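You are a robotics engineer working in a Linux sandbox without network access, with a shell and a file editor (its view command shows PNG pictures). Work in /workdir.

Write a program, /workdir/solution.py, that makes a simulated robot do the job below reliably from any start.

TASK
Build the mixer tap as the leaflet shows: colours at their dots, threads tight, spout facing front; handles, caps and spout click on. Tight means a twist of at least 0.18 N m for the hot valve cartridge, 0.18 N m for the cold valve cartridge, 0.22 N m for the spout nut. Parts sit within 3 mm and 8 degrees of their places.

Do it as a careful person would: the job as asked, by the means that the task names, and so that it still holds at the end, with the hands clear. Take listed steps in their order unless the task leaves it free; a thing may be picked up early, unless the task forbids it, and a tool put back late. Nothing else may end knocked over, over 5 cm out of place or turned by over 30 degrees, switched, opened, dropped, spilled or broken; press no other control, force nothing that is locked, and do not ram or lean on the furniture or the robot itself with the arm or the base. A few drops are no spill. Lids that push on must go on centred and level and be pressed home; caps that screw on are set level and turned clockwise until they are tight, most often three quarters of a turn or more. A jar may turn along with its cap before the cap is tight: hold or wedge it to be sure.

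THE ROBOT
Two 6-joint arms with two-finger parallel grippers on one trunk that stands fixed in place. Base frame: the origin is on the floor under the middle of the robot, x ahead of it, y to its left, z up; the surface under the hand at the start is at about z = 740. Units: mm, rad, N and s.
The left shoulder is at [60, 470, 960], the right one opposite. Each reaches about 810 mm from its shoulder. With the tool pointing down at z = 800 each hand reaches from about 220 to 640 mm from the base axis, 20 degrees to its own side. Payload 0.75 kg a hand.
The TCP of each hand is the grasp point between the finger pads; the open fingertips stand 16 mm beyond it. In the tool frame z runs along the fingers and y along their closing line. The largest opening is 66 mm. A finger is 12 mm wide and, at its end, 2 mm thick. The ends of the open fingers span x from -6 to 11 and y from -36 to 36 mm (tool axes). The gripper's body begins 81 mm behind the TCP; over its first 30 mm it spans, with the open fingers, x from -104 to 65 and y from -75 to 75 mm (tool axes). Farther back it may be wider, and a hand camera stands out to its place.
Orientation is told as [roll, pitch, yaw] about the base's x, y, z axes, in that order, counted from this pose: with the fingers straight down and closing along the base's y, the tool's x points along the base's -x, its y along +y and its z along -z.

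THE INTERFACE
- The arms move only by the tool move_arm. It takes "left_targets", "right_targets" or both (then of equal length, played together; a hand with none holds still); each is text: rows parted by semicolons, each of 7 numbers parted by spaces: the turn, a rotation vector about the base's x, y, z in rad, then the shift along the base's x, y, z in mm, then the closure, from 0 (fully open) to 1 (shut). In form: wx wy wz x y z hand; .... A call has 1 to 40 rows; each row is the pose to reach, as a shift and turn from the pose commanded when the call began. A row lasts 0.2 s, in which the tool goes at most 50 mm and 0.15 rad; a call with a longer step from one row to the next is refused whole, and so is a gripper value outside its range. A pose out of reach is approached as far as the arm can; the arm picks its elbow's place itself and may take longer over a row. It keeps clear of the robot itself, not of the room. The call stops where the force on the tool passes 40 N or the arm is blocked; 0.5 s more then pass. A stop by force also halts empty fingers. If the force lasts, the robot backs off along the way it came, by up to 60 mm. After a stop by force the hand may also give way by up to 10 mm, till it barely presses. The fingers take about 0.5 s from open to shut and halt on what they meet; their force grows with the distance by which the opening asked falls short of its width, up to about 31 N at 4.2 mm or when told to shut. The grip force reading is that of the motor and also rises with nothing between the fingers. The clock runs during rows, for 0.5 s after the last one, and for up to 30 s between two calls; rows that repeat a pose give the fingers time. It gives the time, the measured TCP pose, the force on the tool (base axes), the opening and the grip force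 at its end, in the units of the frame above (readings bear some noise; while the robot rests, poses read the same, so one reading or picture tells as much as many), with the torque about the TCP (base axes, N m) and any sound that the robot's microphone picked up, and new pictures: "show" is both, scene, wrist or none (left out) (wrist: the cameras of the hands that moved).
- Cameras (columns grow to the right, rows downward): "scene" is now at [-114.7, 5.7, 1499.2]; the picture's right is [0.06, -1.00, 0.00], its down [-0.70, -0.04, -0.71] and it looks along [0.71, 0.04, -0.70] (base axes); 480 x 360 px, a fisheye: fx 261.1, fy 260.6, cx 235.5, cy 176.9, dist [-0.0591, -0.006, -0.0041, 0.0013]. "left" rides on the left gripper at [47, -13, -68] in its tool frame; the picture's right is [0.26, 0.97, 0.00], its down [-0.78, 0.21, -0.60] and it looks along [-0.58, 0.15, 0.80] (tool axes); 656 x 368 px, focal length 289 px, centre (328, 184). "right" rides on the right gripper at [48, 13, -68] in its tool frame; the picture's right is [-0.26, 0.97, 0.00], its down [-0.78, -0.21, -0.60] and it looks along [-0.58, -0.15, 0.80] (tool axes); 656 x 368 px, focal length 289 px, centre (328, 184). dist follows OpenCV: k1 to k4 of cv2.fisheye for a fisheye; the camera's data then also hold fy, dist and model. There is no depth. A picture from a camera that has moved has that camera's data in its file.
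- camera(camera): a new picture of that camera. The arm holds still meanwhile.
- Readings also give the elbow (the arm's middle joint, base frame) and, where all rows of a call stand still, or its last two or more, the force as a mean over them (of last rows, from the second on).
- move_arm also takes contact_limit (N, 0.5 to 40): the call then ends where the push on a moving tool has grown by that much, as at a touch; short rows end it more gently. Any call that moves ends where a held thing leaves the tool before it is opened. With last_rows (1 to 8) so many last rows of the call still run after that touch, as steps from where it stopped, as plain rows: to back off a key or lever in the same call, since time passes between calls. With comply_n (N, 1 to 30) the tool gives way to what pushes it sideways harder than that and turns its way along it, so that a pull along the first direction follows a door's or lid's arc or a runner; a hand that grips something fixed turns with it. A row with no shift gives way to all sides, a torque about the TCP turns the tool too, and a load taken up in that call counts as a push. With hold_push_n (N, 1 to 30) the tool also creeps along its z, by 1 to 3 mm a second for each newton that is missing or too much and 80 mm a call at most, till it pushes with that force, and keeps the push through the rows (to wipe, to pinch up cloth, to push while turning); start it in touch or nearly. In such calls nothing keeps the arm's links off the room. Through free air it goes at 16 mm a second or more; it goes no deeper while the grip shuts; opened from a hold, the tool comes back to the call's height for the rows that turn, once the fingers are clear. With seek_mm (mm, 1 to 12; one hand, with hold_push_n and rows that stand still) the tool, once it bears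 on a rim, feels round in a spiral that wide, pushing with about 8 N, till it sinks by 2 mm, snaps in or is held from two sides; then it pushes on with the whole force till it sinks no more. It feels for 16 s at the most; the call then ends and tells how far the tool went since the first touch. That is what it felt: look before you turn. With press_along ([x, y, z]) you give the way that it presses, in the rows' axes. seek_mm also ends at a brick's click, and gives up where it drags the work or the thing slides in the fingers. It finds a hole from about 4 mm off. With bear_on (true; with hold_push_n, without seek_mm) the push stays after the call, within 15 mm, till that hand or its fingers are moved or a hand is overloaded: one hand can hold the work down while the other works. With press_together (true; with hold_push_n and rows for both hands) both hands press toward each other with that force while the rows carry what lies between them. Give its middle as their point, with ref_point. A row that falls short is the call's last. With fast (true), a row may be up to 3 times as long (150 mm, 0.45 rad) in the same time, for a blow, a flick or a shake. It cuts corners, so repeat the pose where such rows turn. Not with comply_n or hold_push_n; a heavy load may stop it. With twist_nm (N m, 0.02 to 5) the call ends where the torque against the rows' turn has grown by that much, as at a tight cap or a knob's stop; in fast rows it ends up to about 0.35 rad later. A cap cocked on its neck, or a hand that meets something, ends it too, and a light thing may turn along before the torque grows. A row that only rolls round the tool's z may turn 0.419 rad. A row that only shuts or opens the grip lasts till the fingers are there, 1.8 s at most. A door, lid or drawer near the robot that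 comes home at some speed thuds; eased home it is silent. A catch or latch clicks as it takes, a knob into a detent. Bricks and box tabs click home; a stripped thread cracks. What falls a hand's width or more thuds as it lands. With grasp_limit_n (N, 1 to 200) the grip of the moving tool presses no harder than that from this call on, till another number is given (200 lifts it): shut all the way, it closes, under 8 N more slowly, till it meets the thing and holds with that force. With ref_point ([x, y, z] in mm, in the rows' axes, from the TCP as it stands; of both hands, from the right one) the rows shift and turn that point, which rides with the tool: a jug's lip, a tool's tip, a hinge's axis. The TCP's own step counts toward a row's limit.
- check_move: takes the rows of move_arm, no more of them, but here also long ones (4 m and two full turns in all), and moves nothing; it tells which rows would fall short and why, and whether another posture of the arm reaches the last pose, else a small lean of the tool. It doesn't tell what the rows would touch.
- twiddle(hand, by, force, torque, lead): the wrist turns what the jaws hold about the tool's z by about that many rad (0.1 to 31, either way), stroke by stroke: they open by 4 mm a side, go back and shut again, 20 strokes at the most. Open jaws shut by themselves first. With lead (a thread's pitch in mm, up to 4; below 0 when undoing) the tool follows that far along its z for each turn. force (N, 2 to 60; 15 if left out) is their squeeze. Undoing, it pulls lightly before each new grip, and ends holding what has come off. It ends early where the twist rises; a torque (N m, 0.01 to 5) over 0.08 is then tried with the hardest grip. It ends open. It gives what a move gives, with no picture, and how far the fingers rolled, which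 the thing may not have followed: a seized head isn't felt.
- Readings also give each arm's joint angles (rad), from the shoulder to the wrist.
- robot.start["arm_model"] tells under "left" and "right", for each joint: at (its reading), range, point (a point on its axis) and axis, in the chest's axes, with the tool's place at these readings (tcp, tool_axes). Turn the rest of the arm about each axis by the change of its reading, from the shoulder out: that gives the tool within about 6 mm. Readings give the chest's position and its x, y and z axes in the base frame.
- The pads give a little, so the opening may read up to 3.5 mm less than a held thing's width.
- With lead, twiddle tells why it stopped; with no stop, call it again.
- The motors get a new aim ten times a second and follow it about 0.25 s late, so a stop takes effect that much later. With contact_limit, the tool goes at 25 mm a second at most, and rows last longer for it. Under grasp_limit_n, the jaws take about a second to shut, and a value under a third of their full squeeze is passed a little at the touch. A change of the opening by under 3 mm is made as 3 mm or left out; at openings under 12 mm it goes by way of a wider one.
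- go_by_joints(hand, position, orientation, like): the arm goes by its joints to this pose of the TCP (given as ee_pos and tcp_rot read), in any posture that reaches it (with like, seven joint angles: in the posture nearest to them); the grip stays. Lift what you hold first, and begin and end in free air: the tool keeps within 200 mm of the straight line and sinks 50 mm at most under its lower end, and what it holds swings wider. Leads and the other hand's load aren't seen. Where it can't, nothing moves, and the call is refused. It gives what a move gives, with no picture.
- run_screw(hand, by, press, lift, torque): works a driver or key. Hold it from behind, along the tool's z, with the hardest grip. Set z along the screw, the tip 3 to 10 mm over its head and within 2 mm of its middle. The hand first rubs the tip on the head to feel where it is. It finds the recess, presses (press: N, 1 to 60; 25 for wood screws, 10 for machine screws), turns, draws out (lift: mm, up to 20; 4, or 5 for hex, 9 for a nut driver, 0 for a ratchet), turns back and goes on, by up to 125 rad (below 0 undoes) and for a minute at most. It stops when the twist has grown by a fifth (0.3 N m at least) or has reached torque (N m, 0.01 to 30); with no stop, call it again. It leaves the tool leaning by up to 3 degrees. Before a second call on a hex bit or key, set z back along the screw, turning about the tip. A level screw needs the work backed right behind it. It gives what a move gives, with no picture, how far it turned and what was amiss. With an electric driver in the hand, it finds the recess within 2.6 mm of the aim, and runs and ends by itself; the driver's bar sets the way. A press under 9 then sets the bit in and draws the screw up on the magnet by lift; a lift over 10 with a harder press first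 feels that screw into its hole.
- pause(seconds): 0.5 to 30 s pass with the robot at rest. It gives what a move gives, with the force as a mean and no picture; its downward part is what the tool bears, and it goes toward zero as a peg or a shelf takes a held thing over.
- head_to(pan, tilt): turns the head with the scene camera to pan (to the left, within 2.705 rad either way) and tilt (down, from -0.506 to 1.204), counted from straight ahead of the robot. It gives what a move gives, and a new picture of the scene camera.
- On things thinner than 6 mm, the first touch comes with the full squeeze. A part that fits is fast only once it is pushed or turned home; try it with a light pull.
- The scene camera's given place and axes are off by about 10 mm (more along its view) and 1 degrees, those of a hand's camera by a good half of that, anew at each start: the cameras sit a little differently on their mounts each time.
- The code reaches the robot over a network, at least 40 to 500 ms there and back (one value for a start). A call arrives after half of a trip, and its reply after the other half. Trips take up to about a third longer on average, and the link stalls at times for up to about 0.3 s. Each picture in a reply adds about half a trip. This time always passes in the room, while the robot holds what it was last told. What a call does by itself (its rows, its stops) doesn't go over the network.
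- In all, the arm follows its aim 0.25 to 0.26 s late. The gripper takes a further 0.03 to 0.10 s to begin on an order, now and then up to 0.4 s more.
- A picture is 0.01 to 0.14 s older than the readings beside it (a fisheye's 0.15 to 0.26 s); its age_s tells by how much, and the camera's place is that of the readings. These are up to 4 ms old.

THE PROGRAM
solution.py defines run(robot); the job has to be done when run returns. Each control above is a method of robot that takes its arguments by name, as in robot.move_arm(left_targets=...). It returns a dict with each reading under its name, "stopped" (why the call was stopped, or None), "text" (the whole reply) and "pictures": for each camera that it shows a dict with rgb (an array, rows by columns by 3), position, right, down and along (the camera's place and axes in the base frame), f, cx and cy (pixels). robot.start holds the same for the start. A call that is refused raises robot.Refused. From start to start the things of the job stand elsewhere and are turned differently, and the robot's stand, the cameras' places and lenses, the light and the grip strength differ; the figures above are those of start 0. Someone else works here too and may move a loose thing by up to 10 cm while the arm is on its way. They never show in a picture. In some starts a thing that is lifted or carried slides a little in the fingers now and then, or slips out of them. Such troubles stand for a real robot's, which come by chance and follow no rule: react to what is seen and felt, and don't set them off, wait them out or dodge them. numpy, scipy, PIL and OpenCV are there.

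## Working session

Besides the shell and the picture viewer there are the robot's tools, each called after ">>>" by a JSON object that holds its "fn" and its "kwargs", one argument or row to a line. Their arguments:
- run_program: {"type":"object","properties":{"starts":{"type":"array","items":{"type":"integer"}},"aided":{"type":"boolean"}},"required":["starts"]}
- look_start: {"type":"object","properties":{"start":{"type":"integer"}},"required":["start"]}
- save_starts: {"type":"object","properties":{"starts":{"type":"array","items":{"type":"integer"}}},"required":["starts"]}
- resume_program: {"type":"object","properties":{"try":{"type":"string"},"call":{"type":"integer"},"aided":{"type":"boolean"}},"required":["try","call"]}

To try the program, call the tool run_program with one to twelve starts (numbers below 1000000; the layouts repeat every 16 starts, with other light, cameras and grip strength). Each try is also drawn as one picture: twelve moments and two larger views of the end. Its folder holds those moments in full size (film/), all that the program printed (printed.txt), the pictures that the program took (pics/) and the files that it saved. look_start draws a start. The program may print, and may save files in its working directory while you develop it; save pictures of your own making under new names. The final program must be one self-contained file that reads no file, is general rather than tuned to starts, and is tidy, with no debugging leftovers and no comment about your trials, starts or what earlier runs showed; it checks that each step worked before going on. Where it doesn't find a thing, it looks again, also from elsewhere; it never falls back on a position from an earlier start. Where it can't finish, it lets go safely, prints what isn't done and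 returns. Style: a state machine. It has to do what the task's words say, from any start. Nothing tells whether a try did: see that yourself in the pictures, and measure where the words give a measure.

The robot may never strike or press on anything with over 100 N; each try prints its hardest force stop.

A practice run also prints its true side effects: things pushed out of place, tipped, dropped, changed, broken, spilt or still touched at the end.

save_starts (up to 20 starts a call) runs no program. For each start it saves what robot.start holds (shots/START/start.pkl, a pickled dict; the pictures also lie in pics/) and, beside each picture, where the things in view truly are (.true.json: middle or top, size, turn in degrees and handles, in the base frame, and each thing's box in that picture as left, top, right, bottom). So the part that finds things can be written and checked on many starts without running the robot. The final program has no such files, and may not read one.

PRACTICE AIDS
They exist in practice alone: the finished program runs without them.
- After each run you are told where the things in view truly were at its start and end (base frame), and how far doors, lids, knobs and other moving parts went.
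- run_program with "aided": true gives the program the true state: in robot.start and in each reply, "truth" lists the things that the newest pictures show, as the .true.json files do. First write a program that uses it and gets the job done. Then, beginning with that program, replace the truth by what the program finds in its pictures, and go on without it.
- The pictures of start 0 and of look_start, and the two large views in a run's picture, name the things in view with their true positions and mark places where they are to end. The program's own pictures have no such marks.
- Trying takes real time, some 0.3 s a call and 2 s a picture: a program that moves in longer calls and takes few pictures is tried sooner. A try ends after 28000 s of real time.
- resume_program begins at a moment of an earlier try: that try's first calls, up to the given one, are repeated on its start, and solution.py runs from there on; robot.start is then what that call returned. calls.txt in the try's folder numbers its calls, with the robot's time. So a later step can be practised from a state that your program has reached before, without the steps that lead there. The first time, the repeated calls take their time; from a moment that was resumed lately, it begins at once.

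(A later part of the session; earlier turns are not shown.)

```bash
cd /workdir; cat src/70_job.py
```

```text
# ---------------------------------------------------------------- the job

# Heights of a part's foot: where it is clear of the tap, where it must be in line, where it rests, where it is home.
Step = namedtuple('Step', 'name y clear entry rest home')
SCREWED = {'red cartridge': .18, 'blue cartridge': .18, 'nut': .22}
CLICKED = ('handle', 'cap', 'spout')
THREAD_TURN = 18.7
ATTEMPTS = 15


def leaflet_steps(hot):
    ports = {'red': hot, 'blue': -hot}.items()
    return [*(Step('seal', y, 49.4, 49.4, 49.7, 46.2) for _, y in ports),
            *(Step(colour + ' cartridge', y, 53.2, 49.4, 43.3, 38.3) for colour, y in ports),
            Step('gland ring', 0, 60.2, 60.2, 57.5, 57.8),
            Step('nut', 0, 63.3, 63.3, 53.8, 47.8),
            *(Step('shroud', y, 99.6, 63.5, 41.5, 41.5) for _, y in ports),
            *(Step(colour + ' handle', y, 99.6, 99.6, 87.5, 86) for colour, y in ports),
            *(Step(colour + ' cap', y, 115.5, 115.5, 112, 110) for colour, y in ports),
            Step('spout', 0, 68.5, 68.5, 44.5, 43)]


State = Enum('State', 'BEGIN SURVEY CHOOSE FETCH CARRY INSERT RELEASE LAY_DOWN SCREW NUDGE INSPECT RECOVER FINISH END')


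class Job:
    """The state machine. Each state is a method that does its work and names the next state."""

    def __init__(self, robot):
        self.robot = robot
        self.arms = [Arm(robot, 'left'), Arm(robot, 'right')]
        self.bench = None
        self.steps = leaflet_steps(PORT)
        self.arm = self.move = self.held = self.gripped = self.origin = None
        self.start_step()

    def start_step(self):
        self.shunned, self.setbacks, self.fixes, self.misses, self.daring = [], 0, 0, 0, 0
        self.placed, self.turned, self.fast = None, 0.0, False

    def run(self, state=State.BEGIN):
        while state != State.END:
            try:
                state = getattr(self, state.name.lower())()
            except (Setback, self.robot.Refused) as setback:
                print(f'{state.name}: {setback}')
                self.setbacks += 1
                state = State.END if state == State.FINISH else State.FINISH if self.setbacks > 2 * ATTEMPTS else State.RECOVER

    # ------------------------------------------------------------ the states

    def begin(self):
        for arm in self.arms:
            arm.anchor(arm.joints_for(park_pose(arm)))
        self.bench = Bench(*self.overview())
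        self.steps = leaflet_steps(self.bench.hot)
        for arm in self.arms:
            self.calibrate(arm)
        self.scout(self.bench.named('stand')[0].middle, 0)
        return State.SURVEY

    def survey(self):
        """Finds the parts that are missing: the head camera gives clues, and the hand cameras follow them up."""
        self.use(None)
        bench, overview = self.bench, self.overview()
        bench.review(*overview)
        shaded = [apply(bench.body.place, [x, y, 0]) for x in (-90, 90) for y in (-130, 0, 130)]
        for swing in 0, 45, -45:
            known = len(bench.things)
            for spot in sorted(bench.clues(*overview) + shaded * bool(swing), key=lambda spot: -spot[1]):
                if bench.missing() and all(norm((thing.middle - spot)[:2]) > 30 for thing in bench.things[known:]):
                    self.scout(spot, (swing + wrap(23 * self.setbacks, 60)) * DEG)
        if not [thing for thing in bench.loose() if thing.name == self.step.name]:
            raise Setback(f'the {self.step.name} was not found')
        return State.CHOOSE

    def choose(self):
        """Plans the next move: of a part that the growing tap would shut in, or else of the step's own part."""
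        self.move = self.rescue()
        parts = [thing for thing in self.bench.loose() if thing.name == self.step.name]
        parts = [part for part in parts if norm((part.middle - self.seat(0)[:3, 3])[:2]) < 30] or parts
        if not self.move.arm and not parts:
            return State.SURVEY
        if not self.move.arm:
            self.move = self.best_move(parts, self.step, direct=parts[0].on_table or parts[0].name not in RINGS)
        if not self.move.arm:
            self.bench.forget([part.middle for part in parts], 100)
            raise Setback(f'neither hand can get the {self.step.name} to its place')
        return State.FETCH

    def fetch(self):
        arm, part, pick = self.move.arm, self.move.thing, self.move.pick
        self.use(arm)
        arm.opening = self.planner(part).opening(pick, part)
        self.travel(self.approach(pick))
        view, believed, planned = arm.look(), part.place, self.planner(part).crowding(arm, pick, part)
        self.see_fixtures(view)
        if not self.see_part(view, part):
            if not self.fast:
                self.bench.things.remove(part)
            raise Setback(f'the {part.name} is not where it was')
        shift = twist_of(part.place @ inv(believed), part.middle)
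        pick = part.place @ inv(believed) @ pick
        if norm(shift[3:]) > 6 or norm(shift[:3]) > 12 * DEG or self.planner(part).crowding(arm, pick, part) > planned + 2.5:
            return State.CHOOSE
        arm.come(pick, apply(inv(pick), part.middle))
        arm.close(part.kind.grip)
        self.gripped, arm.snapped = Thing(part.name, inv(arm.tool) @ part.place), False
        self.gripped.place[1, 3] -= self.gripped.middle[1]
        self.held, self.origin, self.daring, self.misses = self.gripped, part.place, 0, 0
        self.bench.things.remove(part)
        if self.fast or part.name == 'spout' and upright(part.place):
            tilt = np.r_[np.cross(part.place[:3, 2], UP), 0, 0, 0]
            arm.draw(displacement(tilt, apply(part.place, 15 * UP)) @ arm.tool, self.tip, 32)
        self.placed, self.fast = None, False
        arm.glide(raised(arm.tool, 25))
        return State.CARRY if self.move.fits else State.LAY_DOWN

    def carry(self):
        self.travel(peering(self.arm, self.aim(self.step.clear + 22)))
        view = self.arm.look()
        self.see_held(view)
        if not self.see_body(view):
            raise Setback("the tap's body was not seen")
        return State.INSERT

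    def insert(self):
        arm, step = self.arm, self.step
        hover = step.entry + 2.5 + 2 * norm(self.move.put[:2, 2])
        if norm(turn_of(arm.tool @ inv(self.aim(0)))) > 10 * DEG:
            self.travel(self.aim(step.clear + 22))
        arm.come(self.aim(hover + 4), self.tip, 1)
        view = arm.look()
        self.see_held(view)
        self.see_body(view, reach=0)
        arm.sink(self.aim(hover + 3), self.tip)
        arm.settle(self.aim(hover), self.tip, .5)
        if arm.sink(self.aim(step.rest), self.tip) > max(3.5, (step.entry - step.rest) / 2):
            raise Setback(f'the {step.name} does not go in')
        if step.name.endswith(CLICKED):
            arm.press(self.tip, 33)
            if not arm.snapped:
                raise Setback(f'the {step.name} does not click')
        return State.RELEASE

    def release(self):
        self.placed, self.turned, self.fast = self.move.thing, 0.0, self.step.name.endswith(CLICKED)
        self.let_go(self.seat(self.step.rest if self.step.name in SCREWED else self.step.home))
        return State.INSPECT

    def lay_down(self):
        arm, target = self.arm, self.move.target
        self.travel(seated(self.held, raised(target, 50), self.move.put))
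        self.see_held(arm.look())
        tool = seated(self.held, target, self.move.put)
        tool = raised(tool, max(0, TABLE + 1 - apply(tool, fingers(arm.width))[:, 2].min()))
        arm.come(raised(tool, 8), self.held.middle, 1.5)
        arm.sink(tool, self.held.middle)
        self.let_go(target)
        self.setbacks += 1
        if self.setbacks >= ATTEMPTS:
            return State.FINISH
        if self.move.thing.name in self.bench.dropped:
            self.bench.things.remove(self.move.thing)
            return State.SURVEY
        return State.CHOOSE

    def screw(self):
        part, step = self.placed, self.step
        _, arm, lean, turns = self.planner(part).stroke(part)
        if not arm:
            raise Setback(f'neither hand can turn the {part.name}')
        self.use(arm)
        arm.opening = part.kind.opening
        self.travel(self.approach(grasp(part.kind, part.place, turns[0], lean)))
        self.see_body(arm.look())
        firm = 0
        while firm < 3:
            if self.turned > 2 * THREAD_TURN:
                raise Setback(f'the {part.name} does not get tight')
            start = grasp(part.kind, part.place, turns[0], lean)
            point = apply(inv(start), part.middle)
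            arm.come(raised(start, 1), point, 1.2)
            arm.close(part.kind.grip)
            low, last = arm.miss(start, point)[2], 0
            for last in range(2, len(turns), 2):
                self.turned += 2 * NOTCH
                part.place = self.seat(np.interp(self.turned, [0, THREAD_TURN], [step.rest, step.home]))
                tools = [raised(grasp(part.kind, part.place, turn, lean), low) for turn in turns[last - 1:last + 1]]
                arm.bear(tools, point, 3 if self.turned < 7 else 0, 1)
                if self.turned > .85 * THREAD_TURN:
                    margin = np.interp(self.turned - THREAD_TURN, [5, 12], [.07, .02])
                    slipping = norm(arm.miss(tools[-1], point)[:2]) > 5
                    firm += (arm.twist > SCREWED[part.name] + margin) + 2 * slipping
                if firm >= 3:
                    break
            arm.set_fingers(part.kind.opening)
            if firm < 3:
                arm.follow([arm.joints_for(raised(grasp(part.kind, part.place, turn, lean), 8))
                            for turn in turns[last::-1]])
        part.place, self.fast = self.seat(step.home), True
        arm.glide(self.approach(arm.tool))
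        return State.INSPECT

    def nudge(self):
        """Centres a ring that hangs on its collar, by a light pinch that takes in the round seat under it."""
        ring, seat = self.placed, Thing(self.step.name, self.seat(self.step.home - 4))
        _, arm, _, tool, *_ = self.planner(ring).pinch(seat, ring.middle - seat.middle)
        if not arm:
            raise Setback(f'neither hand can centre the {ring.name}')
        self.use(arm)
        arm.opening = ring.kind.opening + 4
        self.travel(self.approach(tool))
        self.see_body(arm.look())
        arm.come(tool, apply(inv(tool), seat.middle))
        arm.set_fingers(0, grasp_limit_n=6)
        arm.set_fingers(ring.kind.opening + 4)
        ring.place = self.seat(self.step.home)
        arm.glide(self.approach(arm.tool))
        return State.INSPECT

    def inspect(self):
        """Checks that the part sits where it was put."""
        part = self.placed
        error = self.measure(part)
        if error is None and not self.fast:
            self.placed = None
            self.bench.things.remove(part)
            self.bench.dropped.add(part.name)
            raise Setback(f'the {part.name} is not on the tap')
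        if error is not None:
            aside, above, found = norm(error[3:5]), error[5], displacement(error, part.middle) @ part.place
            amiss = max(aside, 2 * above) > 1.1 + self.fixes / 5 if part.name in RINGS else max(aside, abs(above)) > 3
            if (amiss or norm(error[:2]) > 6 * DEG) and not self.fast:
                part.place, self.fixes = found, self.fixes + 1
                if part.name in RINGS and aside < 5 and self.fixes % 3:
                    return State.NUDGE
                self.placed = None
                raise Setback(f'the {part.name} does not sit on the tap')
            if abs(error[2]) > 4 * DEG and self.fixes < 3:
                part.place, self.fixes = found, self.fixes + 1
                return State.CHOOSE
        if part.name in SCREWED and not self.fast:
            return State.SCREW
        part.fitted = True
        self.steps.pop(0)
        self.start_step()
        return State.CHOOSE if self.steps else State.FINISH

    def recover(self):
        """Gets the hand free, and takes up the step again."""
        arm = self.arm
        if not self.bench or not all(arm.calibrated for arm in self.arms):
            return State.BEGIN if self.setbacks < 3 else State.FINISH
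        if self.move and self.move.arm:
            self.shunned.append(self.move.put if self.held else self.move.pick)
        if self.held and (self.fast or arm.snapped and self.step.name.endswith(CLICKED)):
            self.release()
        if self.held and not arm.holds(self.held.kind.grip):
            self.bench.dropped.add(self.held.name)
            self.held = None
        if arm:
            if not self.held and arm.width > 1:
                arm.set_fingers(max(arm.opening, min(arm.width + 14, OPENING)))
            if arm.tool[2, 3] < TABLE + 200:
                arm.glide(raised(arm.tool if self.held else self.approach(arm.tool), 45))
            for each in self.arms if arm.adrift else ():
                each.anchor(each.q)
        if self.held:
            self.misses += 1
            if self.move.fits and self.misses < 4:
                return State.CARRY
            self.move = self.move._replace(put=self.move.pick, target=self.origin, fits=False)
            return State.LAY_DOWN
        return State.FINISH if self.setbacks >= ATTEMPTS else State.INSPECT if self.placed else State.SURVEY

    def finish(self):
        for step in self.steps:
            print(f'Not done: the {step.name}')
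        if self.held:
            self.arm.glide(seated(self.held, self.origin, self.move.pick))
            self.let_go(self.origin)
        self.use(None)
        return State.END

    # ------------------------------------------------------------ planning

    def best_move(self, parts, step, direct=True):
        """The cheapest move of one of some parts. Where there is none, the hand may come nearer to things."""
        for spacing, self.daring in (10, 0), (4, 0), (4, 2), (4, 4):
            move = cheapest([self.planner(part).move(part, self.seat(step.rest, step), self.bench.free_spots(part),
                                                     spacing, direct) for part in parts], Move())
            if move.arm and (spacing < 10 or move.cost < 6 + RELAY_COST * (not move.fits)):
                break
        return move

    def rescue(self):
        """A move that brings a part forward which would be hard to get at when its turn comes, if there is one."""
        for part in self.bench.loose():
            turn = max(index * (step.name == part.name) for index, step in enumerate(self.steps))
            if part.handy or not turn:
                continue
            self.daring = 0
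            now, later = self.planner(part), self.planner(part)
            later.things = [thing for thing in now.things if thing.name not in [step.name for step in self.steps[:turn]]]
            later.things += [Thing(step.name, self.seat(step.home, step)) for step in self.steps[:turn]]
            cost = later.ease(part)
            part.handy = cost < RELAY_COST + 1
            if not part.handy and now.ease(part) + RELAY_COST <= cost:
                move = self.best_move([part], self.steps[turn], direct=False)
                if move.arm:
                    return move
        return Move()

    # ------------------------------------------------------------ moving

    @property
    def step(self):
        return self.steps[0]

    def seat(self, height, step=None):
        return self.bench.body.place @ pose([0, (step or self.step).y, height])

    @property
    def tip(self):
        """The point of the held part that has to find its way: its foot, or the hole in a shroud's top."""
        return apply(self.held.place, UP * (38 if self.held.name == 'shroud' else 0))

    def aim(self, height):
        """The tool pose that has the held part's foot at a height over its seat."""
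        return seated(self.held, self.seat(height), self.move.put)

    def planner(self, but=None):
        uncharted = [] if all(arm.calibrated for arm in self.arms) else [Thing('uncharted', pose([500, 0, TABLE]))]
        return Planner([thing for thing in self.bench.things if thing is not but] + uncharted,
                       self.arms, self.shunned, self.daring)

    def use(self, arm):
        """Lets one arm work, with the other one out of its way."""
        if self.arm and self.arm is not arm:
            self.travel(park_pose(self.arm))
        self.arm = arm

    def approach(self, tool):
        starts = [self.planner().approach(self.arm, tool, self.arm.opening, room) for room in (14, 9, 4)]
        return next((start for start in starts if start is not None), raised(tool, 40))

    def travel(self, goal):
        load = apply(self.held.place, self.held.kind.corners) if self.held else NO_LOAD
        self.arm.follow(self.planner().way(self.arm, goal, load))

    def let_go(self, place):
        arm, part = self.arm, self.move.thing
        arm.relax()
        arm.set_fingers(part.kind.opening)
        part.place, self.held = place, None
        self.bench.things.append(part)
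        arm.glide(self.approach(arm.tool))

    # ------------------------------------------------------------ looking

    def overview(self):
        return plan_view(self.robot.head_to(pan=0, tilt=.9)['pictures']['scene'])

    def visit(self, arms, target, distance, swing):
        """Takes a picture of a place from about that distance."""
        for farther in 1, 1.15, 1.3, 1.5:
            choices = {arm: self.planner().vantage(arm, target, distance * farther, swing) for arm in arms}
            arm = min(arms, key=lambda arm: choices[arm].cost - 1.5 * (arm is self.arm))
            if choices[arm].tool is not None:
                self.use(arm)
                arm.opening = OPENING
                self.travel(choices[arm].tool)
                return arm.look()
        raise Setback('no hand can look at a place')

    def calibrate(self, arm):
        """Learns the camera's colours, its mount and the arm's errors from views of the tap's body."""
        body, fingers_seen = self.bench.body, False
        for swing in np.array([0, 35, -35, 15, -15]) * DEG:
            view = self.visit([arm], body.middle, 330, swing)
            arm.gain = arm.gain * table_gain(view.rgb[self.bench.bare(view, arm.camera)])
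            fingers_seen = fingers_seen or arm.find_own_fingers(arm.look())
            if fingers_seen and self.see_body(arm.look(), reach=70, turns=np.arange(-9, 10, 3) * DEG):
                break
        else:
            raise Setback(f'the {arm.side} camera did not find its fingers and the body')
        arm.calibrated = True
        for swing in np.array([45, -45]) * DEG:
            self.see_body(self.visit([arm], body.middle, 250, swing), reach=20)

    def scout(self, spot, swing):
        view = self.visit(self.arms, spot, 190 if self.bench.dropped else 230, swing)
        self.see_fixtures(view)
        self.bench.discover(view, self.arm.camera)

    def masked(self, view, but):
        """The view without the pixels in which other things, or what is held, may hide a thing."""
        view, camera = copy.copy(view), self.arm.camera
        others = [thing for thing in self.bench.things if thing is not but and
                  (but is self.bench.body or norm(apply(camera, thing.middle)) < norm(apply(camera, but.middle)))]
        shells = [shape for thing in others if thing is not self.bench.body for shape in thing.shells()]
        view.hidden = view.hidden | view.cover(shells, camera, 3)
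        if self.held:
            view.hidden |= view.cover(self.held.shells(), self.arm.eye, 5)
        return view

    def see_body(self, view, **search):
        body = self.bench.body
        return self.arm.sight(self.masked(view, body), body.shapes(self.arm.camera), body.middle, **search) is not None

    def see_fixtures(self, view):
        self.see_body(view)
        for thing in self.bench.things:
            if thing.name in ('block', 'stand', 'spout') and view.shows(apply(self.arm.camera, thing.middle)):
                self.see_part(view, thing)

    def see_part(self, view, part):
        """Finds a thing near its believed place and corrects that. Tells whether it was found."""
        shift = self.arm.sight(self.masked(view, part), part.shapes(self.arm.camera), part.middle, leeway(part, 5), 24,
                               .4 if part.name in self.bench.dropped else .5, spins=spins(part))
        if shift is not None:
            part.place = shift @ part.place
        return shift is not None

    def measure(self, part):
        """The twist that takes a part on the tap from its believed place to its true one, or None if it is not seen."""
        spin = np.r_[UP * (part.kind.symmetry != ROUND) * 10 * DEG, 0, 0, 0]
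        expected = spread([2, 2, .01], 2) + np.outer(spin, spin) + 4 * slides(part).T @ slides(part)
        starts = [*spins(part), *3 * slides(part), *7 * slides(part)]
        weights, twists = [], []
        for swing in np.array([50, -50, 0, 90, -90]) * DEG:
            view = self.visit([self.arm] if self.arm else self.arms, part.middle, 170, swing)
            camera = self.arm.camera if self.see_body(view) else None
            if camera is not None:
                match = locate(self.masked(view, part), part.shapes(camera, True), camera, part.middle, expected, 12,
                               spins=starts)
                if match.share > .6 and match.count > 15:
                    weights.append(inv(uncertainty(match, camera, part.middle, part.kind.extent) + spread(0, .2)))
                    twists.append(weights[-1] @ match.twist)
            if len(weights) == 2:
                return np.linalg.solve(sum(weights), sum(twists))
        return None

    def see_held(self, view):
        """Corrects the held part's place in the hand."""
        part, eye = self.gripped, self.arm.eye
        if not self.arm.holds(part.kind.grip):
            raise Setback(f'the {part.name} has left the fingers')
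        spin = np.r_[part.place[:3, 2] * (part.kind.symmetry != ROUND) * 8 * DEG, 0, 0, 0]
        tall = part.name == 'spout'
        expected = spread([.4, 3 if tall else 1.5, .4], [1.2, .4, 1.2]) + np.outer(spin, spin)
        shapes = moved(part.shapes(eye, True), np.diag([1, part.kind.grip.squash, 1, 1]))
        swings = [np.array([0, angle * DEG, 0, 0, 0, 0]) for angle in (-12, -8, -5, -2.5, 2.5, 5, 8, 12) if tall]
        match = locate(view, shapes, eye, part.middle, 9 * expected, 30, spins=spins(part) + swings, enough=.7 if tall else .85)
        if match.share > .55:
            noise = uncertainty(match, eye, part.middle, part.kind.extent)
            if match.twist @ np.linalg.solve(expected + noise, match.twist) > 12:
                expected = 20 * expected
            twist = expected @ np.linalg.solve(expected + noise, match.twist)
            self.held = Thing(part.name, displacement(twist, part.middle) @ part.place)


def park_pose(arm):
    return pose([170, 690 * arm.sign, 1080], attitude(1.1 * arm.sign, 0))


def run(robot):
    Job(robot).run()
```

```bash
cd /workdir; cat src/40_arm.py src/60_planner.py
```

```text
# ---------------------------------------------------------------- one arm

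OPENING = 66.0
STIFFNESS = np.array([45.0, 265.0, 227.0, 10.0, 37.0, 10.0]) * 1000

# The arm's errors: joint zeros, the shoulder's place, the tool's mount, and a rest that depends on the posture.
ERROR_SPREAD = np.r_[np.array([2.5, .7, .7, 3, 3, 4]) * DEG, 20, 20, 3,
                     [.3 * DEG] * 3, [.5] * 3, [.15 * DEG] * 3, [.5] * 3]
POSTURAL = slice(15, 21)


def friction(q):
    """How far each joint's command lies off the joint at rest, and how much farther it must lie to move it."""
    stretch = UPPER_ARM * np.sin(q[1] + ELBOW_OFFSET) + FOREARM * np.sin(q[1] + q[2])
    return (np.array([0, 1 - .055 * stretch, -6.5, 0, -1, 0]) / 1000,
            np.array([2.5, 8 + .02 * stretch, 7, 2, 3, 2]) / 1000)


class Setback(Exception):
    """A step did not go as planned."""


class Arm:
    """An arm that learns its own errors from what its camera sees and steers round its friction."""

    def __init__(self, robot, side):
        self.robot, self.side, self.sign = robot, side, 1 if side == 'left' else -1
        self.errors, self.doubt = np.zeros(len(ERROR_SPREAD)), np.diag(ERROR_SPREAD ** 2)
        self.opening, self.trim, self.snapped = OPENING, np.zeros(6), False
        self.read(robot.start)
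        self.command = self.last_sighting = self.q
        self.adrift, self.calibrated = True, False
        picture = robot.start['pictures'][side]
        self.eye = camera_of(picture) @ forward(self.q, self.sign)
        self.gain = np.ones(3)

    def read(self, reply):
        """Takes in a reply. The joint readings are coarse, so the tool's position refines them."""
        q, position = np.delete(reply[self.side + '_joint angles'], 2), np.array(reply[self.side + '_ee_pos'])
        lever = slopes(lambda angles: forward(angles, self.sign), q, position)[3:]
        miss = position - forward(q, self.sign)[:3, 3]
        self.q = q + lever.T @ np.linalg.solve(lever @ lever.T + 200 ** 2 * np.eye(3), miss)
        self.width = reply[self.side + '_width']
        self.force = np.array(reply[self.side + '_wrist_force'])
        self.snapped |= any(sound in reply.get('text', '') for sound in ('snap', 'click'))
        self.reply = reply

    def tool_at(self, q, errors=None):
        errors = self.errors if errors is None else errors
        tool = forward(q + errors[:6], self.sign) @ pose(errors[12:15], turn_by(errors[9:12]))
        return pose(tool[:3, 3] + errors[6:9] + errors[18:21], turn_by(errors[15:18]) @ tool[:3, :3])

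    def joints_for(self, tool):
        errors = self.errors
        tool = pose(tool[:3, 3] - errors[6:9] - errors[18:21], turn_by(-errors[15:18]) @ tool[:3, :3])
        q = inverse(tool @ inv(pose(errors[12:15], turn_by(errors[9:12]))), self.sign) - errors[:6]
        return wrap(q)

    @property
    def tool(self):
        return self.tool_at(self.q)

    @property
    def camera(self):
        """Takes the base frame to the camera's axes."""
        return self.eye @ inv(self.tool)

    def radial(self, point):
        return bearing(point[:2] - shoulder(self.sign)[:2])

    # ------------------------------------------------------------ moving

    def send(self, commands, pace=1.0, **options):
        """Commands the joints through these angles, in rows as long as the pace allows."""
        path = [self.command]
        for target in commands:
            start, count = path[-1], 1
            while True:
                steps = list(np.linspace(start, target, count + 1))
                tools = [forward(q, self.sign) for q in steps]
                stride = max(max(norm(a[:3, 3] - b[:3, 3]) / 48, norm(turn_of(a @ inv(b))) / .145)
                             for a, b in zip(tools, tools[1:])) / pace
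                if stride <= 1:
                    break
                count = max(count + 1, int(count * stride))
            path += steps[1:]
        path = path[1:] + path[-1:]
        for first in range(0, len(path), 40):
            piece, origin = path[first:first + 40], forward(self.command, self.sign)
            rows = [np.r_[twist_of(forward(q, self.sign) @ inv(origin), origin[:3, 3]), 1 - self.opening / OPENING]
                    for q in piece]
            text = ';'.join(' '.join(f'{value:.5f}' for value in row) for row in rows)
            self.read(self.robot.move_arm(**{self.side + '_targets': text}, **options))
            self.command = piece[-1]
            if self.reply['stopped'] or 'out of reach' in self.reply['text']:
                self.command, self.adrift = self.q, True
                raise Setback(f"the {self.side} arm was stopped: {self.reply['stopped'] or 'out of reach'}")

    def lead(self, path, torque):
        """The commands that draw the joints along a path, each ahead of its joint by the friction's play."""
        commands, q = [], self.q
        for target in path:
            sag, play = friction(target)
            moving = np.abs(target - q) > .0008
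            way = np.where(moving, np.sign(target - q), np.tanh(torque / 500))
            commands.append(target + sag + play * way + torque / STIFFNESS)
            q = np.where(moving, target, q)
        return commands

    def follow(self, path, pace=1.0):
        """Goes along a path of joint angles through free air."""
        self.trim = np.zeros(6)
        self.send(self.lead(path, np.zeros(6)), pace)
        if np.abs(self.q - path[-1]).max() > .08:
            self.adrift = True
            raise Setback(f'the {self.side} arm fell short')

    def anchor(self, q):
        """Goes to these joint angles by an absolute order, from which all later ones count."""
        tool = forward(q, self.sign)
        angles = Rotation.from_matrix(tool[:3, :3] @ FINGERS_DOWN).as_euler('xyz')
        self.read(self.robot.go_by_joints(hand=self.side, position=list(tool[:3, 3]), orientation=list(angles),
                                          like=list(np.insert(q, 2, 0))))
        self.command, self.adrift = q, False

    def line(self, tool, start=None):
        """Joint angles along the straight way to a pose."""
        start = self.tool if start is None else start
        twist = twist_of(tool @ inv(start), start[:3, 3])
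        count = int(max(norm(twist[:3]) / .1, norm(twist[3:]) / 15)) + 1
        tools = [displacement(twist * k / count, start[:3, 3]) @ start for k in range(1, count + 1)]
        return [self.joints_for(tool).clip(JOINT_LOW, JOINT_HIGH) for tool in tools]

    def glide(self, tool, pace=.4):
        self.follow(self.line(tool), pace)

    def fine(self, q, twist, pivot):
        """The change of the shoulder's and the wrist's joints that best gives a twist, above all its shift."""
        weights, used, change = np.r_[10, 10, 10, 1, 1, 1.0], [1, 3, 4, 5], np.zeros(6)
        lever = slopes(self.tool_at, q, pivot) * weights[:, None]
        change[used] = np.linalg.lstsq(lever[:, used], twist * weights, rcond=None)[0]
        return np.clip(change, -.08, .08)

    def steer(self, tool, point, kept=(0, 2)):
        """A small exact move: the shoulder lowers a point of the tool, and the wrist keeps it over its place."""
        miss = twist_of(tool @ inv(self.tool), apply(self.tool, point))
        miss[5] = min(miss[5], 0)
        change = self.fine(self.q, miss, apply(tool, point))
        target = self.q + change
        command = self.lead([target], np.zeros(6))[0] + self.trim
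        command[list(kept)] = self.command[list(kept)]
        if change[1] > .0008:
            command[1] = max(command[1] - .002, self.command[1] + change[1])
        else:
            command[1] = min(self.command[1], self.q[1] + friction(self.q)[0][1] + .012)
        self.send([command], .1)
        self.trim[3:] = np.clip(self.trim[3:] + .4 * (target - self.q)[3:], -.015, .015)

    def relax(self):
        """Stops pressing on anything."""
        self.send([self.q + friction(self.q)[0]], .1)

    def miss(self, tool, point):
        return apply(self.tool, point) - apply(tool, point)

    def settle(self, tool, point, slack):
        """Steers a point of the tool down onto its place."""
        heights = [np.inf] * 2
        for _ in range(6):
            *aside, above = self.miss(tool, point)
            if above < 1 and norm(aside) < slack - min(above, 0) / 3 or 3 < above > heights[-2] - 2:
                break
            heights.append(above)
            self.steer(tool, point)
        *aside, above = self.miss(tool, point)
        if norm(aside) > 2.5 or above > 3:
            raise Setback(f'the {self.side} hand did not get to its place')

    def come(self, tool, point, slack=.7):
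        """Lowers a point of the tool onto its place. The waist and the elbow, which stick most, arrive first."""
        q = self.joints_for(tool)
        for height in 4, 12:
            self.glide(self.tool_at(q + self.fine(q, np.r_[0, 0, 0, (height + 8) * UP], apply(tool, point))))
            self.steer(raised(tool, height), point, kept=())
            self.settle(tool, point, slack)
            if self.miss(tool, point)[2] > -4.5:
                break

    def sink(self, tool, point):
        """Lowers a point of the tool till it is at its place or bears on something, and tells how far above it is."""
        above, stalls = self.miss(tool, point)[2], 0
        while above > .5 and stalls < 2:
            self.steer(raised(tool, max(above - 4, -1)), point)
            above, before = self.miss(tool, point)[2], above
            stalls = stalls + 1 if before - above < .6 else 0
        return above

    def press(self, point, most):
        """Presses a point of the tool down ever harder till something snaps. The elbow is left to its friction."""
        start, base, (sag, play) = self.tool, self.q, friction(self.q)
        down = self.fine(base, np.r_[0, 0, 0, -UP], apply(start, point))
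        lever, brace = -slopes(self.tool_at, base, apply(start, point))[5], np.zeros(6)
        for force in range(6, most + 1, 3):
            if self.snapped:
                break
            target = base - down * self.miss(start, point)[2]
            brace += (target - self.q) * [.5, 0, 0, .5, .5, 0]
            torque = force * lever
            self.send([target + brace + sag + play * np.tanh(torque / 500) * [1, 1, -.2, 1, 1, 1] + torque / STIFFNESS], .1)

    def bear(self, tools, point, force, pace=.1):
        """Goes through some poses while a point of the tool presses down with a force."""
        path = [self.joints_for(tool) for tool in tools]
        self.send(self.lead(path, -force * slopes(self.tool_at, path[-1], apply(tools[-1], point))[5]), pace)

    def draw(self, start, point, height):
        """Draws a point of the tool straight up out of a hole. Where it binds, it eases off and then pulls harder."""
        for pull in 3, 6, 9, 12, 17, 22, 27:
            rise, before = self.miss(start, point)[2], -np.inf
            while rise > before + 3:
                if rise > height:
                    return
                self.bear([raised(start, rise + step) for step in (1.5, 9)], point, -pull)
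                rise, before = self.miss(start, point)[2], rise
            self.follow([self.q], .2)
        raise Setback(f'the {self.side} hand cannot draw the part out')

    def set_fingers(self, opening, **options):
        self.opening = opening
        self.send([self.command], **options)

    def holds(self, grip):
        return self.opening == 0 and grip.width * grip.squash - 6 < self.width < grip.width + 3

    def close(self, grip):
        self.set_fingers(0, grasp_limit_n=grip.force)
        if not self.holds(grip):
            raise Setback(f'the {self.side} fingers did not close well on the part')

    @property
    def twist(self):
        """The torque in N m that the hand exerts about the upright, from how far its last joint lags."""
        return abs((self.command - self.q)[5] * STIFFNESS[5] / 1000 / self.tool[2, 2])

    # ------------------------------------------------------------ seeing

    def look(self):
        picture = self.robot.camera(camera=self.side)['pictures'][self.side]
        view = View(picture['rgb'] * self.gain, picture['f'], [picture['cx'] - .5, picture['cy'] - .5])
        view.hidden = view.cover(finger_shapes(self.width, 75), self.eye, 4)
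        return view

    def find_own_fingers(self, view):
        """Learns how the camera sits from where it sees the fingers."""
        twist = np.zeros(6)
        for reaches in (40, 30, 25, 20, 15, 10), (6, 4, 3, 2, 2):
            view.hidden = view.cover(finger_roots(self.width), self.eye @ displacement(twist, np.zeros(3)), 2)
            match = fit(view, finger_shapes(self.width), self.eye, np.zeros(3), spread(.4, 6), reaches, twist)
            twist = match.twist
        if match.share > .8:
            self.eye = self.eye @ displacement(twist, np.zeros(3))
        return match.share > .8

    def sight(self, view, shapes, pivot, looseness=np.zeros((6, 6)), reach=12, least=.5, **search):
        """Finds shapes near their expected place and learns from it. Gives their own displacement, or None."""
        kept = np.exp(-norm(self.q - self.last_sighting) ** 2 / .5)
        fading = np.ones(len(self.errors))
        fading[POSTURAL] = kept
        self.errors, self.last_sighting = self.errors * fading, self.q
        self.doubt = self.doubt * np.outer(fading, fading) + np.diag(ERROR_SPREAD ** 2 * (1.02 - fading ** 2) * (fading < 1))
        lever = -slopes(lambda errors: self.tool_at(self.q, errors), self.errors, pivot)
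        expected = lever @ self.doubt @ lever.T + looseness + spread(.03, .05)
        match = locate(view, shapes, self.camera, pivot, expected, reach, **search)
        if match.share < least or match.count < 15:
            return None
        gain = self.doubt @ lever.T @ inv(expected)
        seen = self.camera @ displacement(match.twist, pivot)
        self.errors = self.errors + gain @ match.twist
        self.doubt = self.doubt - gain @ (expected - inv(match.information)) @ gain.T
        return inv(self.camera) @ seen

    def viewpoint(self, target, heading, lean, distance, row=100):
        """The tool pose from which the camera has the target in that row of its picture."""
        axes, ray = attitude(heading, lean), np.array([0, (row - 184) / 289, 1])
        return pose(target - axes @ apply(inv(self.eye), ray / norm(ray) * distance), axes)


# ---------------------------------------------------------------- choosing arms, grips and ways

NOTCH = 10 * DEG
ROLLS = np.array([0, 10, -10, 20, -20, 27, -27, 33, -33]) * DEG
RELAY_COST = 3.0
NO_LOAD = np.zeros((0, 3))
TRUNK = Thing('trunk', pose())

Choice = namedtuple('Choice', 'cost tool', defaults=(np.inf, None))
Move = namedtuple('Move', 'cost arm thing pick put target fits', defaults=(np.inf,) + (None,) * 6)
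Stroke = namedtuple('Stroke', 'cost arm lean turns', defaults=(np.inf, None, 0, ()))


def cheapest(options, nothing):
    return min([nothing, *options], key=lambda option: option.cost)


def grasp(kind, place, turn, lean):
    """The tool pose that holds a part, turned about the part's axis and leaning against it."""
    axes = place[:3, :3] @ attitude(turn, lean)
    middle = apply(place, kind.middle)
    depth = kind.grip.depth if upright(place) else min(6, 1.5 * kind.grip.depth, middle[2] - TABLE - 2) - 8 * abs(axes[2, 1])
    return pose(middle - axes @ pad_point(axes, max(depth, 1)), axes)


def peering(arm, tool):
    """A pose like another from which the camera looks well down: the hand dips, and the wrist rises in its place."""
    dip = ry(max(0, np.arccos(-(tool @ inv(arm.eye))[2, 2]) - 60 * DEG))
    dipped = tool @ pose(HAND * (dip @ UP - UP), dip)
    return raised(dipped, tool[2, 3] - dipped[2, 3])


def yaw_between(kind, place, target):
    """The turn about its axis that takes a part from the target to a place, and the share that is no symmetry."""
    axes = target[:3, :3].T @ place[:3, :3]
    turn = np.arctan2(axes[1, 0] - axes[0, 1], axes[0, 0] + axes[1, 1])
    return turn, 0.0 if kind.symmetry == ROUND else wrap(turn, 2 * np.pi / kind.symmetry)


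def seated(held, target, like):
    """The tool pose that has the held part at the target, turned as nearly as may be like another pose."""
    turn, excess = yaw_between(held.kind, like @ held.place, target)
    return target @ pose(rotation=rz(turn - excess)) @ inv(held.place)


class Planner:
    """Weighs the poses of an arm by its reach and by how clear it stays of a set of things."""

    def __init__(self, things, arms=(), shunned=(), daring=0):
        self.things, self.arms, self.shunned, self.daring = things, arms, shunned, daring

    def gaps(self, points, limit):
        """The gaps between some points and each thing that comes within a limit of them."""
        gaps = [limit]
        for thing in self.things:
            near = points[((points - thing.middle) ** 2).sum(1) < (thing.kind.extent + limit) ** 2]
            if len(near):
                gaps.append(thing.distance(near).min() + self.daring)
        return np.minimum(gaps, limit)

    def berth(self, arm, q, gripper):
        """The gap that the gripper leaves to the table and to the robot's own body."""
        gap, read = apply(arm.tool_at(q), HOUSING)[:, 2].min() - TABLE, forward(q, arm.sign)
        return gap if read[0, 3] > 460 else min(gap, TRUNK.distance(apply(read, gripper)).min())

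    def clearance(self, arm, q, opening, load=NO_LOAD):
        """The least gap that the gripper, the forearm and what is held leave."""
        gripper = np.vstack([HOUSING, fingers(opening), load])
        points = apply(arm.tool_at(q), np.vstack([gripper, forearm(q, arm.sign)]))
        return min(self.gaps(points, 25).min(), self.berth(arm, q, gripper))

    @staticmethod
    def strain(arm, tool):
        """The cost of a pose for the arm itself: a stretched elbow and a straight wrist steer badly."""
        if norm(tool[:3, 3] - HAND * tool[:3, 2] - shoulder(arm.sign)) > 650:
            return np.inf
        q = arm.joints_for(tool)
        bend = q[2] - ELBOW_OFFSET
        if bend < .3 or (q < JOINT_LOW + JOINT_MARGIN).any() or (q > JOINT_HIGH - JOINT_MARGIN).any():
            return np.inf
        return 8 * max(0, .9 - bend) ** 2 + 6 * max(0, .8 - q[4]) ** 2 + .1 * q[3] ** 2 + .03 * q[5] ** 2

    def effort(self, arm, tool):
        """The cost of working in a pose: a leaning hand gives way, most of all when it leans aside."""
        leaning = tool[:3, 2] @ rz(arm.radial(tool[:3, 3]))
        return self.strain(arm, tool) + 1.5 * leaning[0] ** 2 + 4 * leaning[1] ** 2

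    def approach(self, arm, tool, opening, room=4):
        """A pose on the way to another from which the camera sees what is before the fingers, if there is room."""
        for back, up in (38, 12), (25, 25), (12, 38), (60, 10):
            start = raised(tool @ pose(-back * UP), up)
            if all(self.clearance(arm, arm.joints_for(raised(start, height)), opening) > room for height in (0, 30, 60, 90)):
                return start
        return None

    def opening(self, tool, part):
        """How wide to open the fingers for a part: where it is cramped, they share the room that there is."""
        gap = self.gaps(apply(tool, fingers(part.kind.opening)), 5 + self.daring).min() - self.daring
        return part.kind.opening - min(5 - gap, 4)

    def crowding(self, arm, tool, part):
        """The cost of how near to other things the open hand comes on its way to a part."""
        q = arm.joints_for(tool)
        bulk = apply(tool, np.vstack([HOUSING, forearm(q, arm.sign)]))
        wide = np.r_[self.gaps(bulk, 20), min(self.berth(arm, q, HOUSING), 20)]
        if min(wide.min() - 4, part.distance(bulk).min() - 3) < 0:
            return np.inf
        opening = self.opening(tool, part)
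        tips = apply(tool, fingers(opening))
        narrow = self.gaps(tips, 9)
        if min(narrow.min() - 1.5, part.distance(tips).min() + self.daring - 2) < 0:
            return np.inf
        start = Planner(self.things + [part], daring=self.daring).approach(arm, tool, opening)
        if start is None or any(self.clearance(arm, arm.joints_for(raised(tool, up)), opening) < 3 for up in (25, 60)):
            return np.inf
        cramp = (part.kind.opening - opening) / 4
        return 8 * ((1 - wide / 20) ** 2).sum() + 8 * ((1 - narrow / 9) ** 2).sum() + cramp + self.strain(arm, start) / 4

    @staticmethod
    def best(tools, floors, surcharge, limit=np.inf):
        """The cheapest of some poses, whose costs are their floors and a surcharge that is slow to reckon."""
        choice = Choice()
        for index in np.argsort(floors):
            if floors[index] >= min(choice.cost, limit):
                break
            choice = cheapest([Choice(floors[index] + surcharge(tools[index]), tools[index])], choice)
        return choice

    def vantage(self, arm, target, distance, swing=0.0):
        """A pose from which the camera sees the target from about above, swung that far from straight ahead."""
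        tools, floors = [], []
        for turn in range(-40, 41, 20):
            for lean in range(-10, 51, 10):
                tools.append(arm.viewpoint(target, arm.radial(target) + swing + turn * DEG, lean * DEG, distance))
                floors.append(self.strain(arm, tools[-1]) + 2 * (turn / 40) ** 2 + (lean / 20) ** 2)
        return self.best(tools, floors, lambda tool: 0 if self.clearance(arm, arm.joints_for(tool), OPENING) > 20 else np.inf)

    def hold(self, part, stance, limit=np.inf):
        """The best tool pose for an arm, a lean against a part's axis and a turn about it, both in degrees."""
        arm, lean, turn = stance
        if part.kind.symmetry == ROUND and not level(part.place):
            turns = bearing(-part.place[2, :3] * np.sign(lean)) + ROLLS
        else:
            turns = np.arange(turn, turn + 360, 360 / part.kind.symmetry) * DEG
        tools = [grasp(part.kind, part.place, turn, lean * DEG) for turn in turns
                 if part.place[2, :3] @ attitude(turn, lean * DEG)[:, 2] < (-.55 if part.on_table else -.17)]
        floors = [self.effort(arm, tool) + 12 * tool[2, 1] ** 2 + self.distrust(tool) for tool in tools]
        return self.best(tools, floors, lambda tool: self.crowding(arm, tool, part), limit)

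    def holds(self, part, spacing, limit=np.inf):
        """The stances in which a part can be held with their best poses, the cheapest first."""
        turns = {ROUND: [0], 4: [45], 1: [*range(-110, -69, 10), *range(70, 111, 10)]}[part.kind.symmetry]
        found = [(stance, self.hold(part, stance, limit)) for stance in product(self.arms, range(-180, 180, spacing), turns)]
        return sorted((entry for entry in found if entry[1].tool is not None), key=lambda entry: entry[1].cost)

    def distrust(self, tool):
        """The cost of a pose like those in which something went wrong."""
        return 1.5 * sum(norm(turn_of(tool @ inv(other))) < .3 for other in self.shunned)

    def ease(self, part):
        """The cost of the best way to take hold of a part."""
        return cheapest([choice for _, choice in self.holds(part, 5, 9)], Choice()).cost

    def link(self, holds, part, limit=np.inf):
        """The cheapest move that takes a part in one of some holds to a place."""
        best = Move()
        for stance, first in holds:
            if first.cost < min(best.cost, limit):
                second = self.hold(part, stance, min(best.cost, limit) - first.cost)
                best = cheapest([Move(first.cost + second.cost, stance[0], None, first.tool, second.tool, part.place)], best)
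        return best

    def move(self, part, target, spots, spacing, direct):
        """The cheapest move of a part to the target, or else to a spot from which it gets there more easily."""
        if not part.kind.tilts[0] and not upright(part.place):
            return self.righting(part, spots, spacing)
        picks = self.holds(part, spacing)
        best = self.link(picks, Thing(part.name, target))._replace(fits=True) if direct else Move()
        if picks and best.cost > picks[0][1].cost + RELAY_COST:
            puts = self.holds(Thing(part.name, target), spacing)
            for place in [place for spot in spots for place in resting_poses(part.kind, spot, part.kind.tilts[:1])]:
                between, limit = Thing(part.name, place), min(best.cost - RELAY_COST, picks[0][1].cost + 14)
                rest = self.link(puts, between, limit - picks[0][1].cost).cost
                first = self.link(picks, between, limit - rest)
                best = cheapest([first._replace(cost=first.cost + rest + RELAY_COST)], best)
        return best._replace(thing=part)

    def righting(self, part, spots, spacing):
        """A move that turns a fallen part as far back as the hand can, to let it settle by itself."""
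        picks, side = self.holds(part, spacing), part.kind.tilts[1]
        ends = [(0, 0), (25, 0), *([(side, 0), (side + 15, 0)] if part.place[2, 2] < -.5 else []), (25, 40), (85, 45)]
        for tilt, height in ends:
            places = [raised(place, height) for spot in spots[:2] for place in resting_poses(part.kind, spot, [tilt])]
            move = cheapest([self.link(picks, Thing(part.name, place), 14) for place in places], Move())
            if move.arm:
                return move._replace(cost=move.cost + RELAY_COST + (tilt + height) / 10, thing=part)
        return Move()

    def pinch(self, part, direction):
        """The arm and the pose with which to close the fingers on an upright part along about that direction."""
        skews = np.array([0, 15, -15, 30, -30, 180, 195, 165, 210, 150]) * DEG
        turns, moves = bearing(direction @ part.place[:3, :3]) + np.pi / 2 + skews, []
        for arm, lean in product(self.arms, np.arange(-5, 6) * NOTCH):
            tools = [grasp(part.kind, part.place, turn, lean) for turn in turns]
            floors = [self.effort(arm, tool) + 6 * np.sin(skew) ** 2 for tool, skew in zip(tools, skews)]
            cost, tool = self.best(tools, floors, lambda tool: self.crowding(arm, tool, part))
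            moves.append(Move(cost, arm, part, tool))
        return cheapest(moves, Move())

    def stroke(self, part):
        """The arm, the lean and the clockwise run of turns with which to screw a part in."""
        turns, strokes = -NOTCH * np.arange(36), []
        for arm in self.arms:
            for lean in np.arange(-6, 7) * NOTCH:
                tools = [grasp(part.kind, part.place, turn, lean) for turn in turns]
                costs = [self.effort(arm, tool) for tool in tools]
                costs = np.tile([cost + self.crowding(arm, tool, part) if cost < 6 else np.inf
                                 for cost, tool in zip(costs, tools)], 2)
                for first in range(36):
                    for count in range(2, 19, 2):
                        run = costs[first:first + count + 1]
                        strokes.append(Stroke(run.mean() + run.max() / 2 + 20 / count, arm, lean,
                                              turns[first] - NOTCH * np.arange(count + 1)))
        return cheapest(strokes, Stroke())

    def way(self, arm, goal, load=NO_LOAD):
        """Joint angles along a way to a pose: up, across at the least height that keeps clear, and down."""
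        start, ways = arm.tool, []
        low = max(start[2, 3], goal[2, 3])
        for height in low + np.array([0, 25, 50, 80, 120, 170, 230]):
            up = arm.line(raised(start, height - start[2, 3]))
            down = arm.line(raised(goal, height - goal[2, 3]), goal)[::-1] + [arm.joints_for(goal)]
            across = list(np.linspace(up[-1], down[0], 3 + int(np.abs(down[0] - up[-1]).max() / .04)))
            gap = min(self.clearance(arm, q, max(arm.opening, arm.width), load) for q in across)
            sag = min(arm.tool_at(q)[2, 3] for q in across) - min(height, TABLE + 45)
            ways.append((min(gap, 20 + sag), up + down))
            if ways[-1][0] >= 18:
                break
        gap, path = max(ways, key=lambda way: way[0])
        if gap < 4:
            raise Setback(f'the {arm.side} arm has no clear way')
        return path
```

```bash
cd /workdir; cat dev/x_drop2.py; cat dev/main.py; cat dev/sum.sh; cat dev/ends.py; cat dev/lo.sh dev/brief.sh; nproc
```

```text
CAP[0] = 4500
RNG = [None]; PLAN = {}; 
def tr(name): return [(t['centre'], t['tilt'], t['yaw']) for t in SPY[0].truth if name.split()[-1] in t['name']]
_carry = Job.carry
def carry(self):
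    if RNG[0] is None:
        RNG[0] = np.random.default_rng(int(abs(self.bench.body.place[0, 3]) * 1000))
        for names in DROPS: PLAN[int(RNG[0].choice(names))] = RNG[0].uniform(*SPAN)
    k = 13 - len(self.steps)
    if k not in PLAN: return _carry(self)
    arm = self.arm; path = self.planner().way(arm, peering(arm, self.aim(self.step.clear + 22)), apply(self.held.place, self.held.kind.corners))
    tools = [arm.tool] + [arm.tool_at(q) for q in path]; far = np.cumsum([norm(a[:3, 3] - b[:3, 3]) for a, b in zip(tools, tools[1:])])
    want = PLAN.pop(k) * min(far[-1], FAR); qs = [arm.q] + path; i = int(np.searchsorted(far, want)); lo = far[i - 1] if i else 0
    arm.follow(path[:i] + [qs[i] + (qs[i + 1] - qs[i]) * (want - lo) / (far[i] - lo + 1e-6)])
    at = apply(arm.tool, self.held.middle) - self.bench.body.place[:3, 3]
    arm.set_fingers(min(arm.width + 14, OPENING)); arm.set_fingers(0); self.robot.camera(camera='scene')
    say(f'DROP [{SPY[0].n}]', self.step.name, 'at', at.round()); print(f'  [{SPY[0].n}] DROP', self.step.name, at.round(), tr(self.step.name))
    raise Setback('test drop')
Job.carry = carry
_finish = Job.finish
def finish(self):
    if self.steps and not self.held and len(self.steps) > 1:
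        name = self.step.name; say(f'GAVE UP [{SPY[0].n}]', name); self.steps.pop(0)
        if 'handle' in name: self.steps = [s._replace(y=s.y) for s in self.steps if s.name != name.replace('handle', 'cap')]
        self.start_step(); return State.CHOOSE
    return _finish(self)
Job.finish = finish
DROPS = [[4], [8, 9], [10, 11], [12]]; SPAN = (0, 1); FAR = 220
def hl(T):
    z = T[:3, 2]; h = bearing(np.cross(T[:3, 1], UP)); return f'h{h / DEG:.0f} l{np.arcsin(z @ [np.cos(h), np.sin(h), 0]) / DEG:.0f}'
def clock(): return next((e['d']['clock'] for e in LOG[::-1] if 'clock' in e['d']), 0)
T0 = time.time(); CAP = [2400]; JOB = [None]; STOP = [None]; VERB = [0]
def wrap_state(name):
    f = getattr(Job, name)
    def g(self):
        JOB[0] = self
        if 'rescue' not in self.__dict__ and name in ('choose', 'fetch', 'carry', 'insert', 'screw', 'inspect', 'recover', 'survey'):
            for a in self.arms: a.reply = {k: v for k, v in a.reply.items() if k != 'pictures'}
            if not os.path.exists(f'state{SPY[0].n:04d}.pkl'): save_state((self, name))
        if name != 'finish' and time.time() - T0 > CAP[0]: say('REAL TIME CAP'); return State.END
        if STOP[0] and STOP[0](self, name): return State.FINISH if name != 'finish' else f(self)
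        print(f'[{SPY[0].n}] t={clock():.0f} {name.upper()}', self.steps[0].name if self.steps else '')
        t = time.process_time(); r = f(self)
        if name == 'choose' and self.move and self.move.arm:
            m = self.move; print(f'    plan {m.arm.side} {m.cost:.1f} at {m.thing.middle.round()} pick {hl(m.pick)} put {hl(m.put)} to {m.target[:3, 3].round()} cpu {time.process_time() - t:.1f}')
        if name == 'inspect' and SPY[0].truth: print('    truth', [(t['name'], t['centre'], t['tilt'], t['yaw']) for t in SPY[0].truth if self.move.thing.name.split()[-1] in t['name']])
        return r
    setattr(Job, name, g)
_measure = Job.measure
def measure(self, part):
    e = _measure(self, part); print('    measured', part.name, e if e is None else (np.round(e[:3] / DEG, 1), np.round(e[3:], 1))); return e
Job.measure = measure
for _s in State:
    if _s != State.END: wrap_state(_s.name.lower())
def wrap_arm(name):
    f = getattr(Arm, name)
    def g(self, *a, **k):
        r = f(self, *a, **k); job = JOB[0]; txt = ''
        if name == 'press': txt = str(self.snapped)
        if name in ('come', 'sink', 'settle'): txt = f'miss {self.miss(a[0], a[1]).round(1)} a{norm(turn_of(self.tool @ inv(a[0]))) / DEG:.1f}'
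        if name == 'bear': txt = f'F{a[2]}'
        if job.held and job.move.fits: P = inv(job.seat(0)) @ self.tool @ job.held.place; txt = (txt if name in ('bear', 'press') else '') + f' foot {P[:3, 3].round(1)} tilt {np.arccos(P[2, 2]) / DEG:.1f}'
        if sys._getframe(1).f_code.co_name == 'screw' and not VERB[0]:
            if name == 'come': print(f'\n  [{SPY[0].n}] stroke z{self.miss(a[0], a[1])[2]:.1f}', end=' ')
            if name == 'bear': m = self.miss(a[0][-1], a[1]); print(f'{self.twist * 100:.0f}' + (f'(xy{norm(m[:2]):.1f})' if norm(m[:2]) > 1.5 else '') + (f'(z{m[2]:.1f})' if abs(m[2]) > 1.2 else ''), end=' ')
        elif name == 'close': print(f'  [{SPY[0].n}] close w', self.width)
        elif name != 'settle' or sys._getframe(1).f_code.co_name != 'come':
            print(f'  [{SPY[0].n}] {name}', txt, *(('lag', np.round((self.command - self.q) * 1e3).astype(int).tolist(), 'F', self.force.round().astype(int).tolist(), 'w', self.width) if VERB[0] else ()))
        return r
    setattr(Arm, name, g)
for _n in 'come', 'settle', 'sink', 'press', 'bear', 'close': wrap_arm(_n)
def main(r):
    if RESUME:
        job, state = load_state(*RESUME); job.robot = r; r.n = RESUME[1]
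        for a in job.arms: a.robot = r
        state = State[state.upper()]
    else: job, state = Job(r), State.BEGIN
    try: job.run(state)
    finally: say('left', [s.name for s in job.steps], 'clock', round(clock()))
#!/bin/bash
# sum.sh run : setbacks per start
for d in /workdir/runs/$1_*; do echo "== $(basename $d) $(grep -a '^left' $d/printed.txt | cut -c1-90)"; awk '{ if (match($0,/\[[0-9]+\]/) && RSTART<4) n=substr($0,RSTART+1,RLENGTH-2)+0; if ($0 ~ /t=[0-9]+ /) step=$4" "$5; if ($0 ~ /^[A-Z_]+: |^The |thud|crack|ALIGN|Traceback|Error/) print "  " n " (" step ") " $0 }' $d/out.txt | sed 's/; the commanded.*//; s/  */ /g' | cut -c1-${W:-140} | awk '{k=$0; sub(/^ *[0-9]+ /,"",k); if (k==p) {c++} else {if (c) print "   x" c+1; c=0; print}; p=k} END {if (c) print "   x" c+1}' | head -${N:-14}; done
import sys, glob, cv2, numpy as np, re, os
run=sys.argv[1]; rows=[]
for d in sorted(glob.glob(f'/workdir/runs/{run}_start*'), key=lambda d:int(d.split('start')[-1])):
    fs=[f for f in sorted(glob.glob(d+'/pics/*.png'), key=lambda f:int(os.path.basename(f).split('_')[0])) if 'scene' not in f][-2:]
    ims=[]
    for f in fs:
        im=cv2.imread(f)[::-1,::-1][130:368,178:478].astype(np.float32)
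        im=(255*(im/np.percentile(im,99.5)).clip(0,1)**.8).astype(np.uint8)
        im=np.ascontiguousarray(im); cv2.putText(im,d.split('start')[-1]+' '+os.path.basename(f)[:-4],(3,14),0,.5,(0,255,255),1); ims.append(im)
    rows.append(np.hstack(ims))
while len(rows)%3: rows.append(np.zeros_like(rows[0]))
cv2.imwrite('/workdir/pics/m.png',np.vstack([np.hstack(rows[i:i+3]) for i in range(0,len(rows),3)]))
#!/bin/bash
# lo.sh run from to
awk -v a=$2 -v b=${3:-99999} '{ if (match($0,/\[[0-9]+\]/) && RSTART<4) n=substr($0,RSTART+1,RLENGTH-2)+0; if (n>=a && n<=b) print }' /workdir/runs/$1/out.txt | grep -av "^Not done" | sed 's/  */ /g' | cut -c1-${W:-210}
#!/bin/bash
# brief.sh run from to : plans, finds and setbacks only
/workdir/dev/lo.sh $1 $2 $3 | grep -a "DROP\|plan\|found\|^[A-Z_]*: \|truth\|heard\|LAY_DOWN\|close" | sed 's/ cpu.*//; s/the commanded.*//' | cut -c1-${W:-150} | awk '{k=$0; gsub(/\[[0-9]+\] /,"",k); if (k==p) {c++} else {if (c) print "   x" c+1; c=0; print}; p=k}'
2
```

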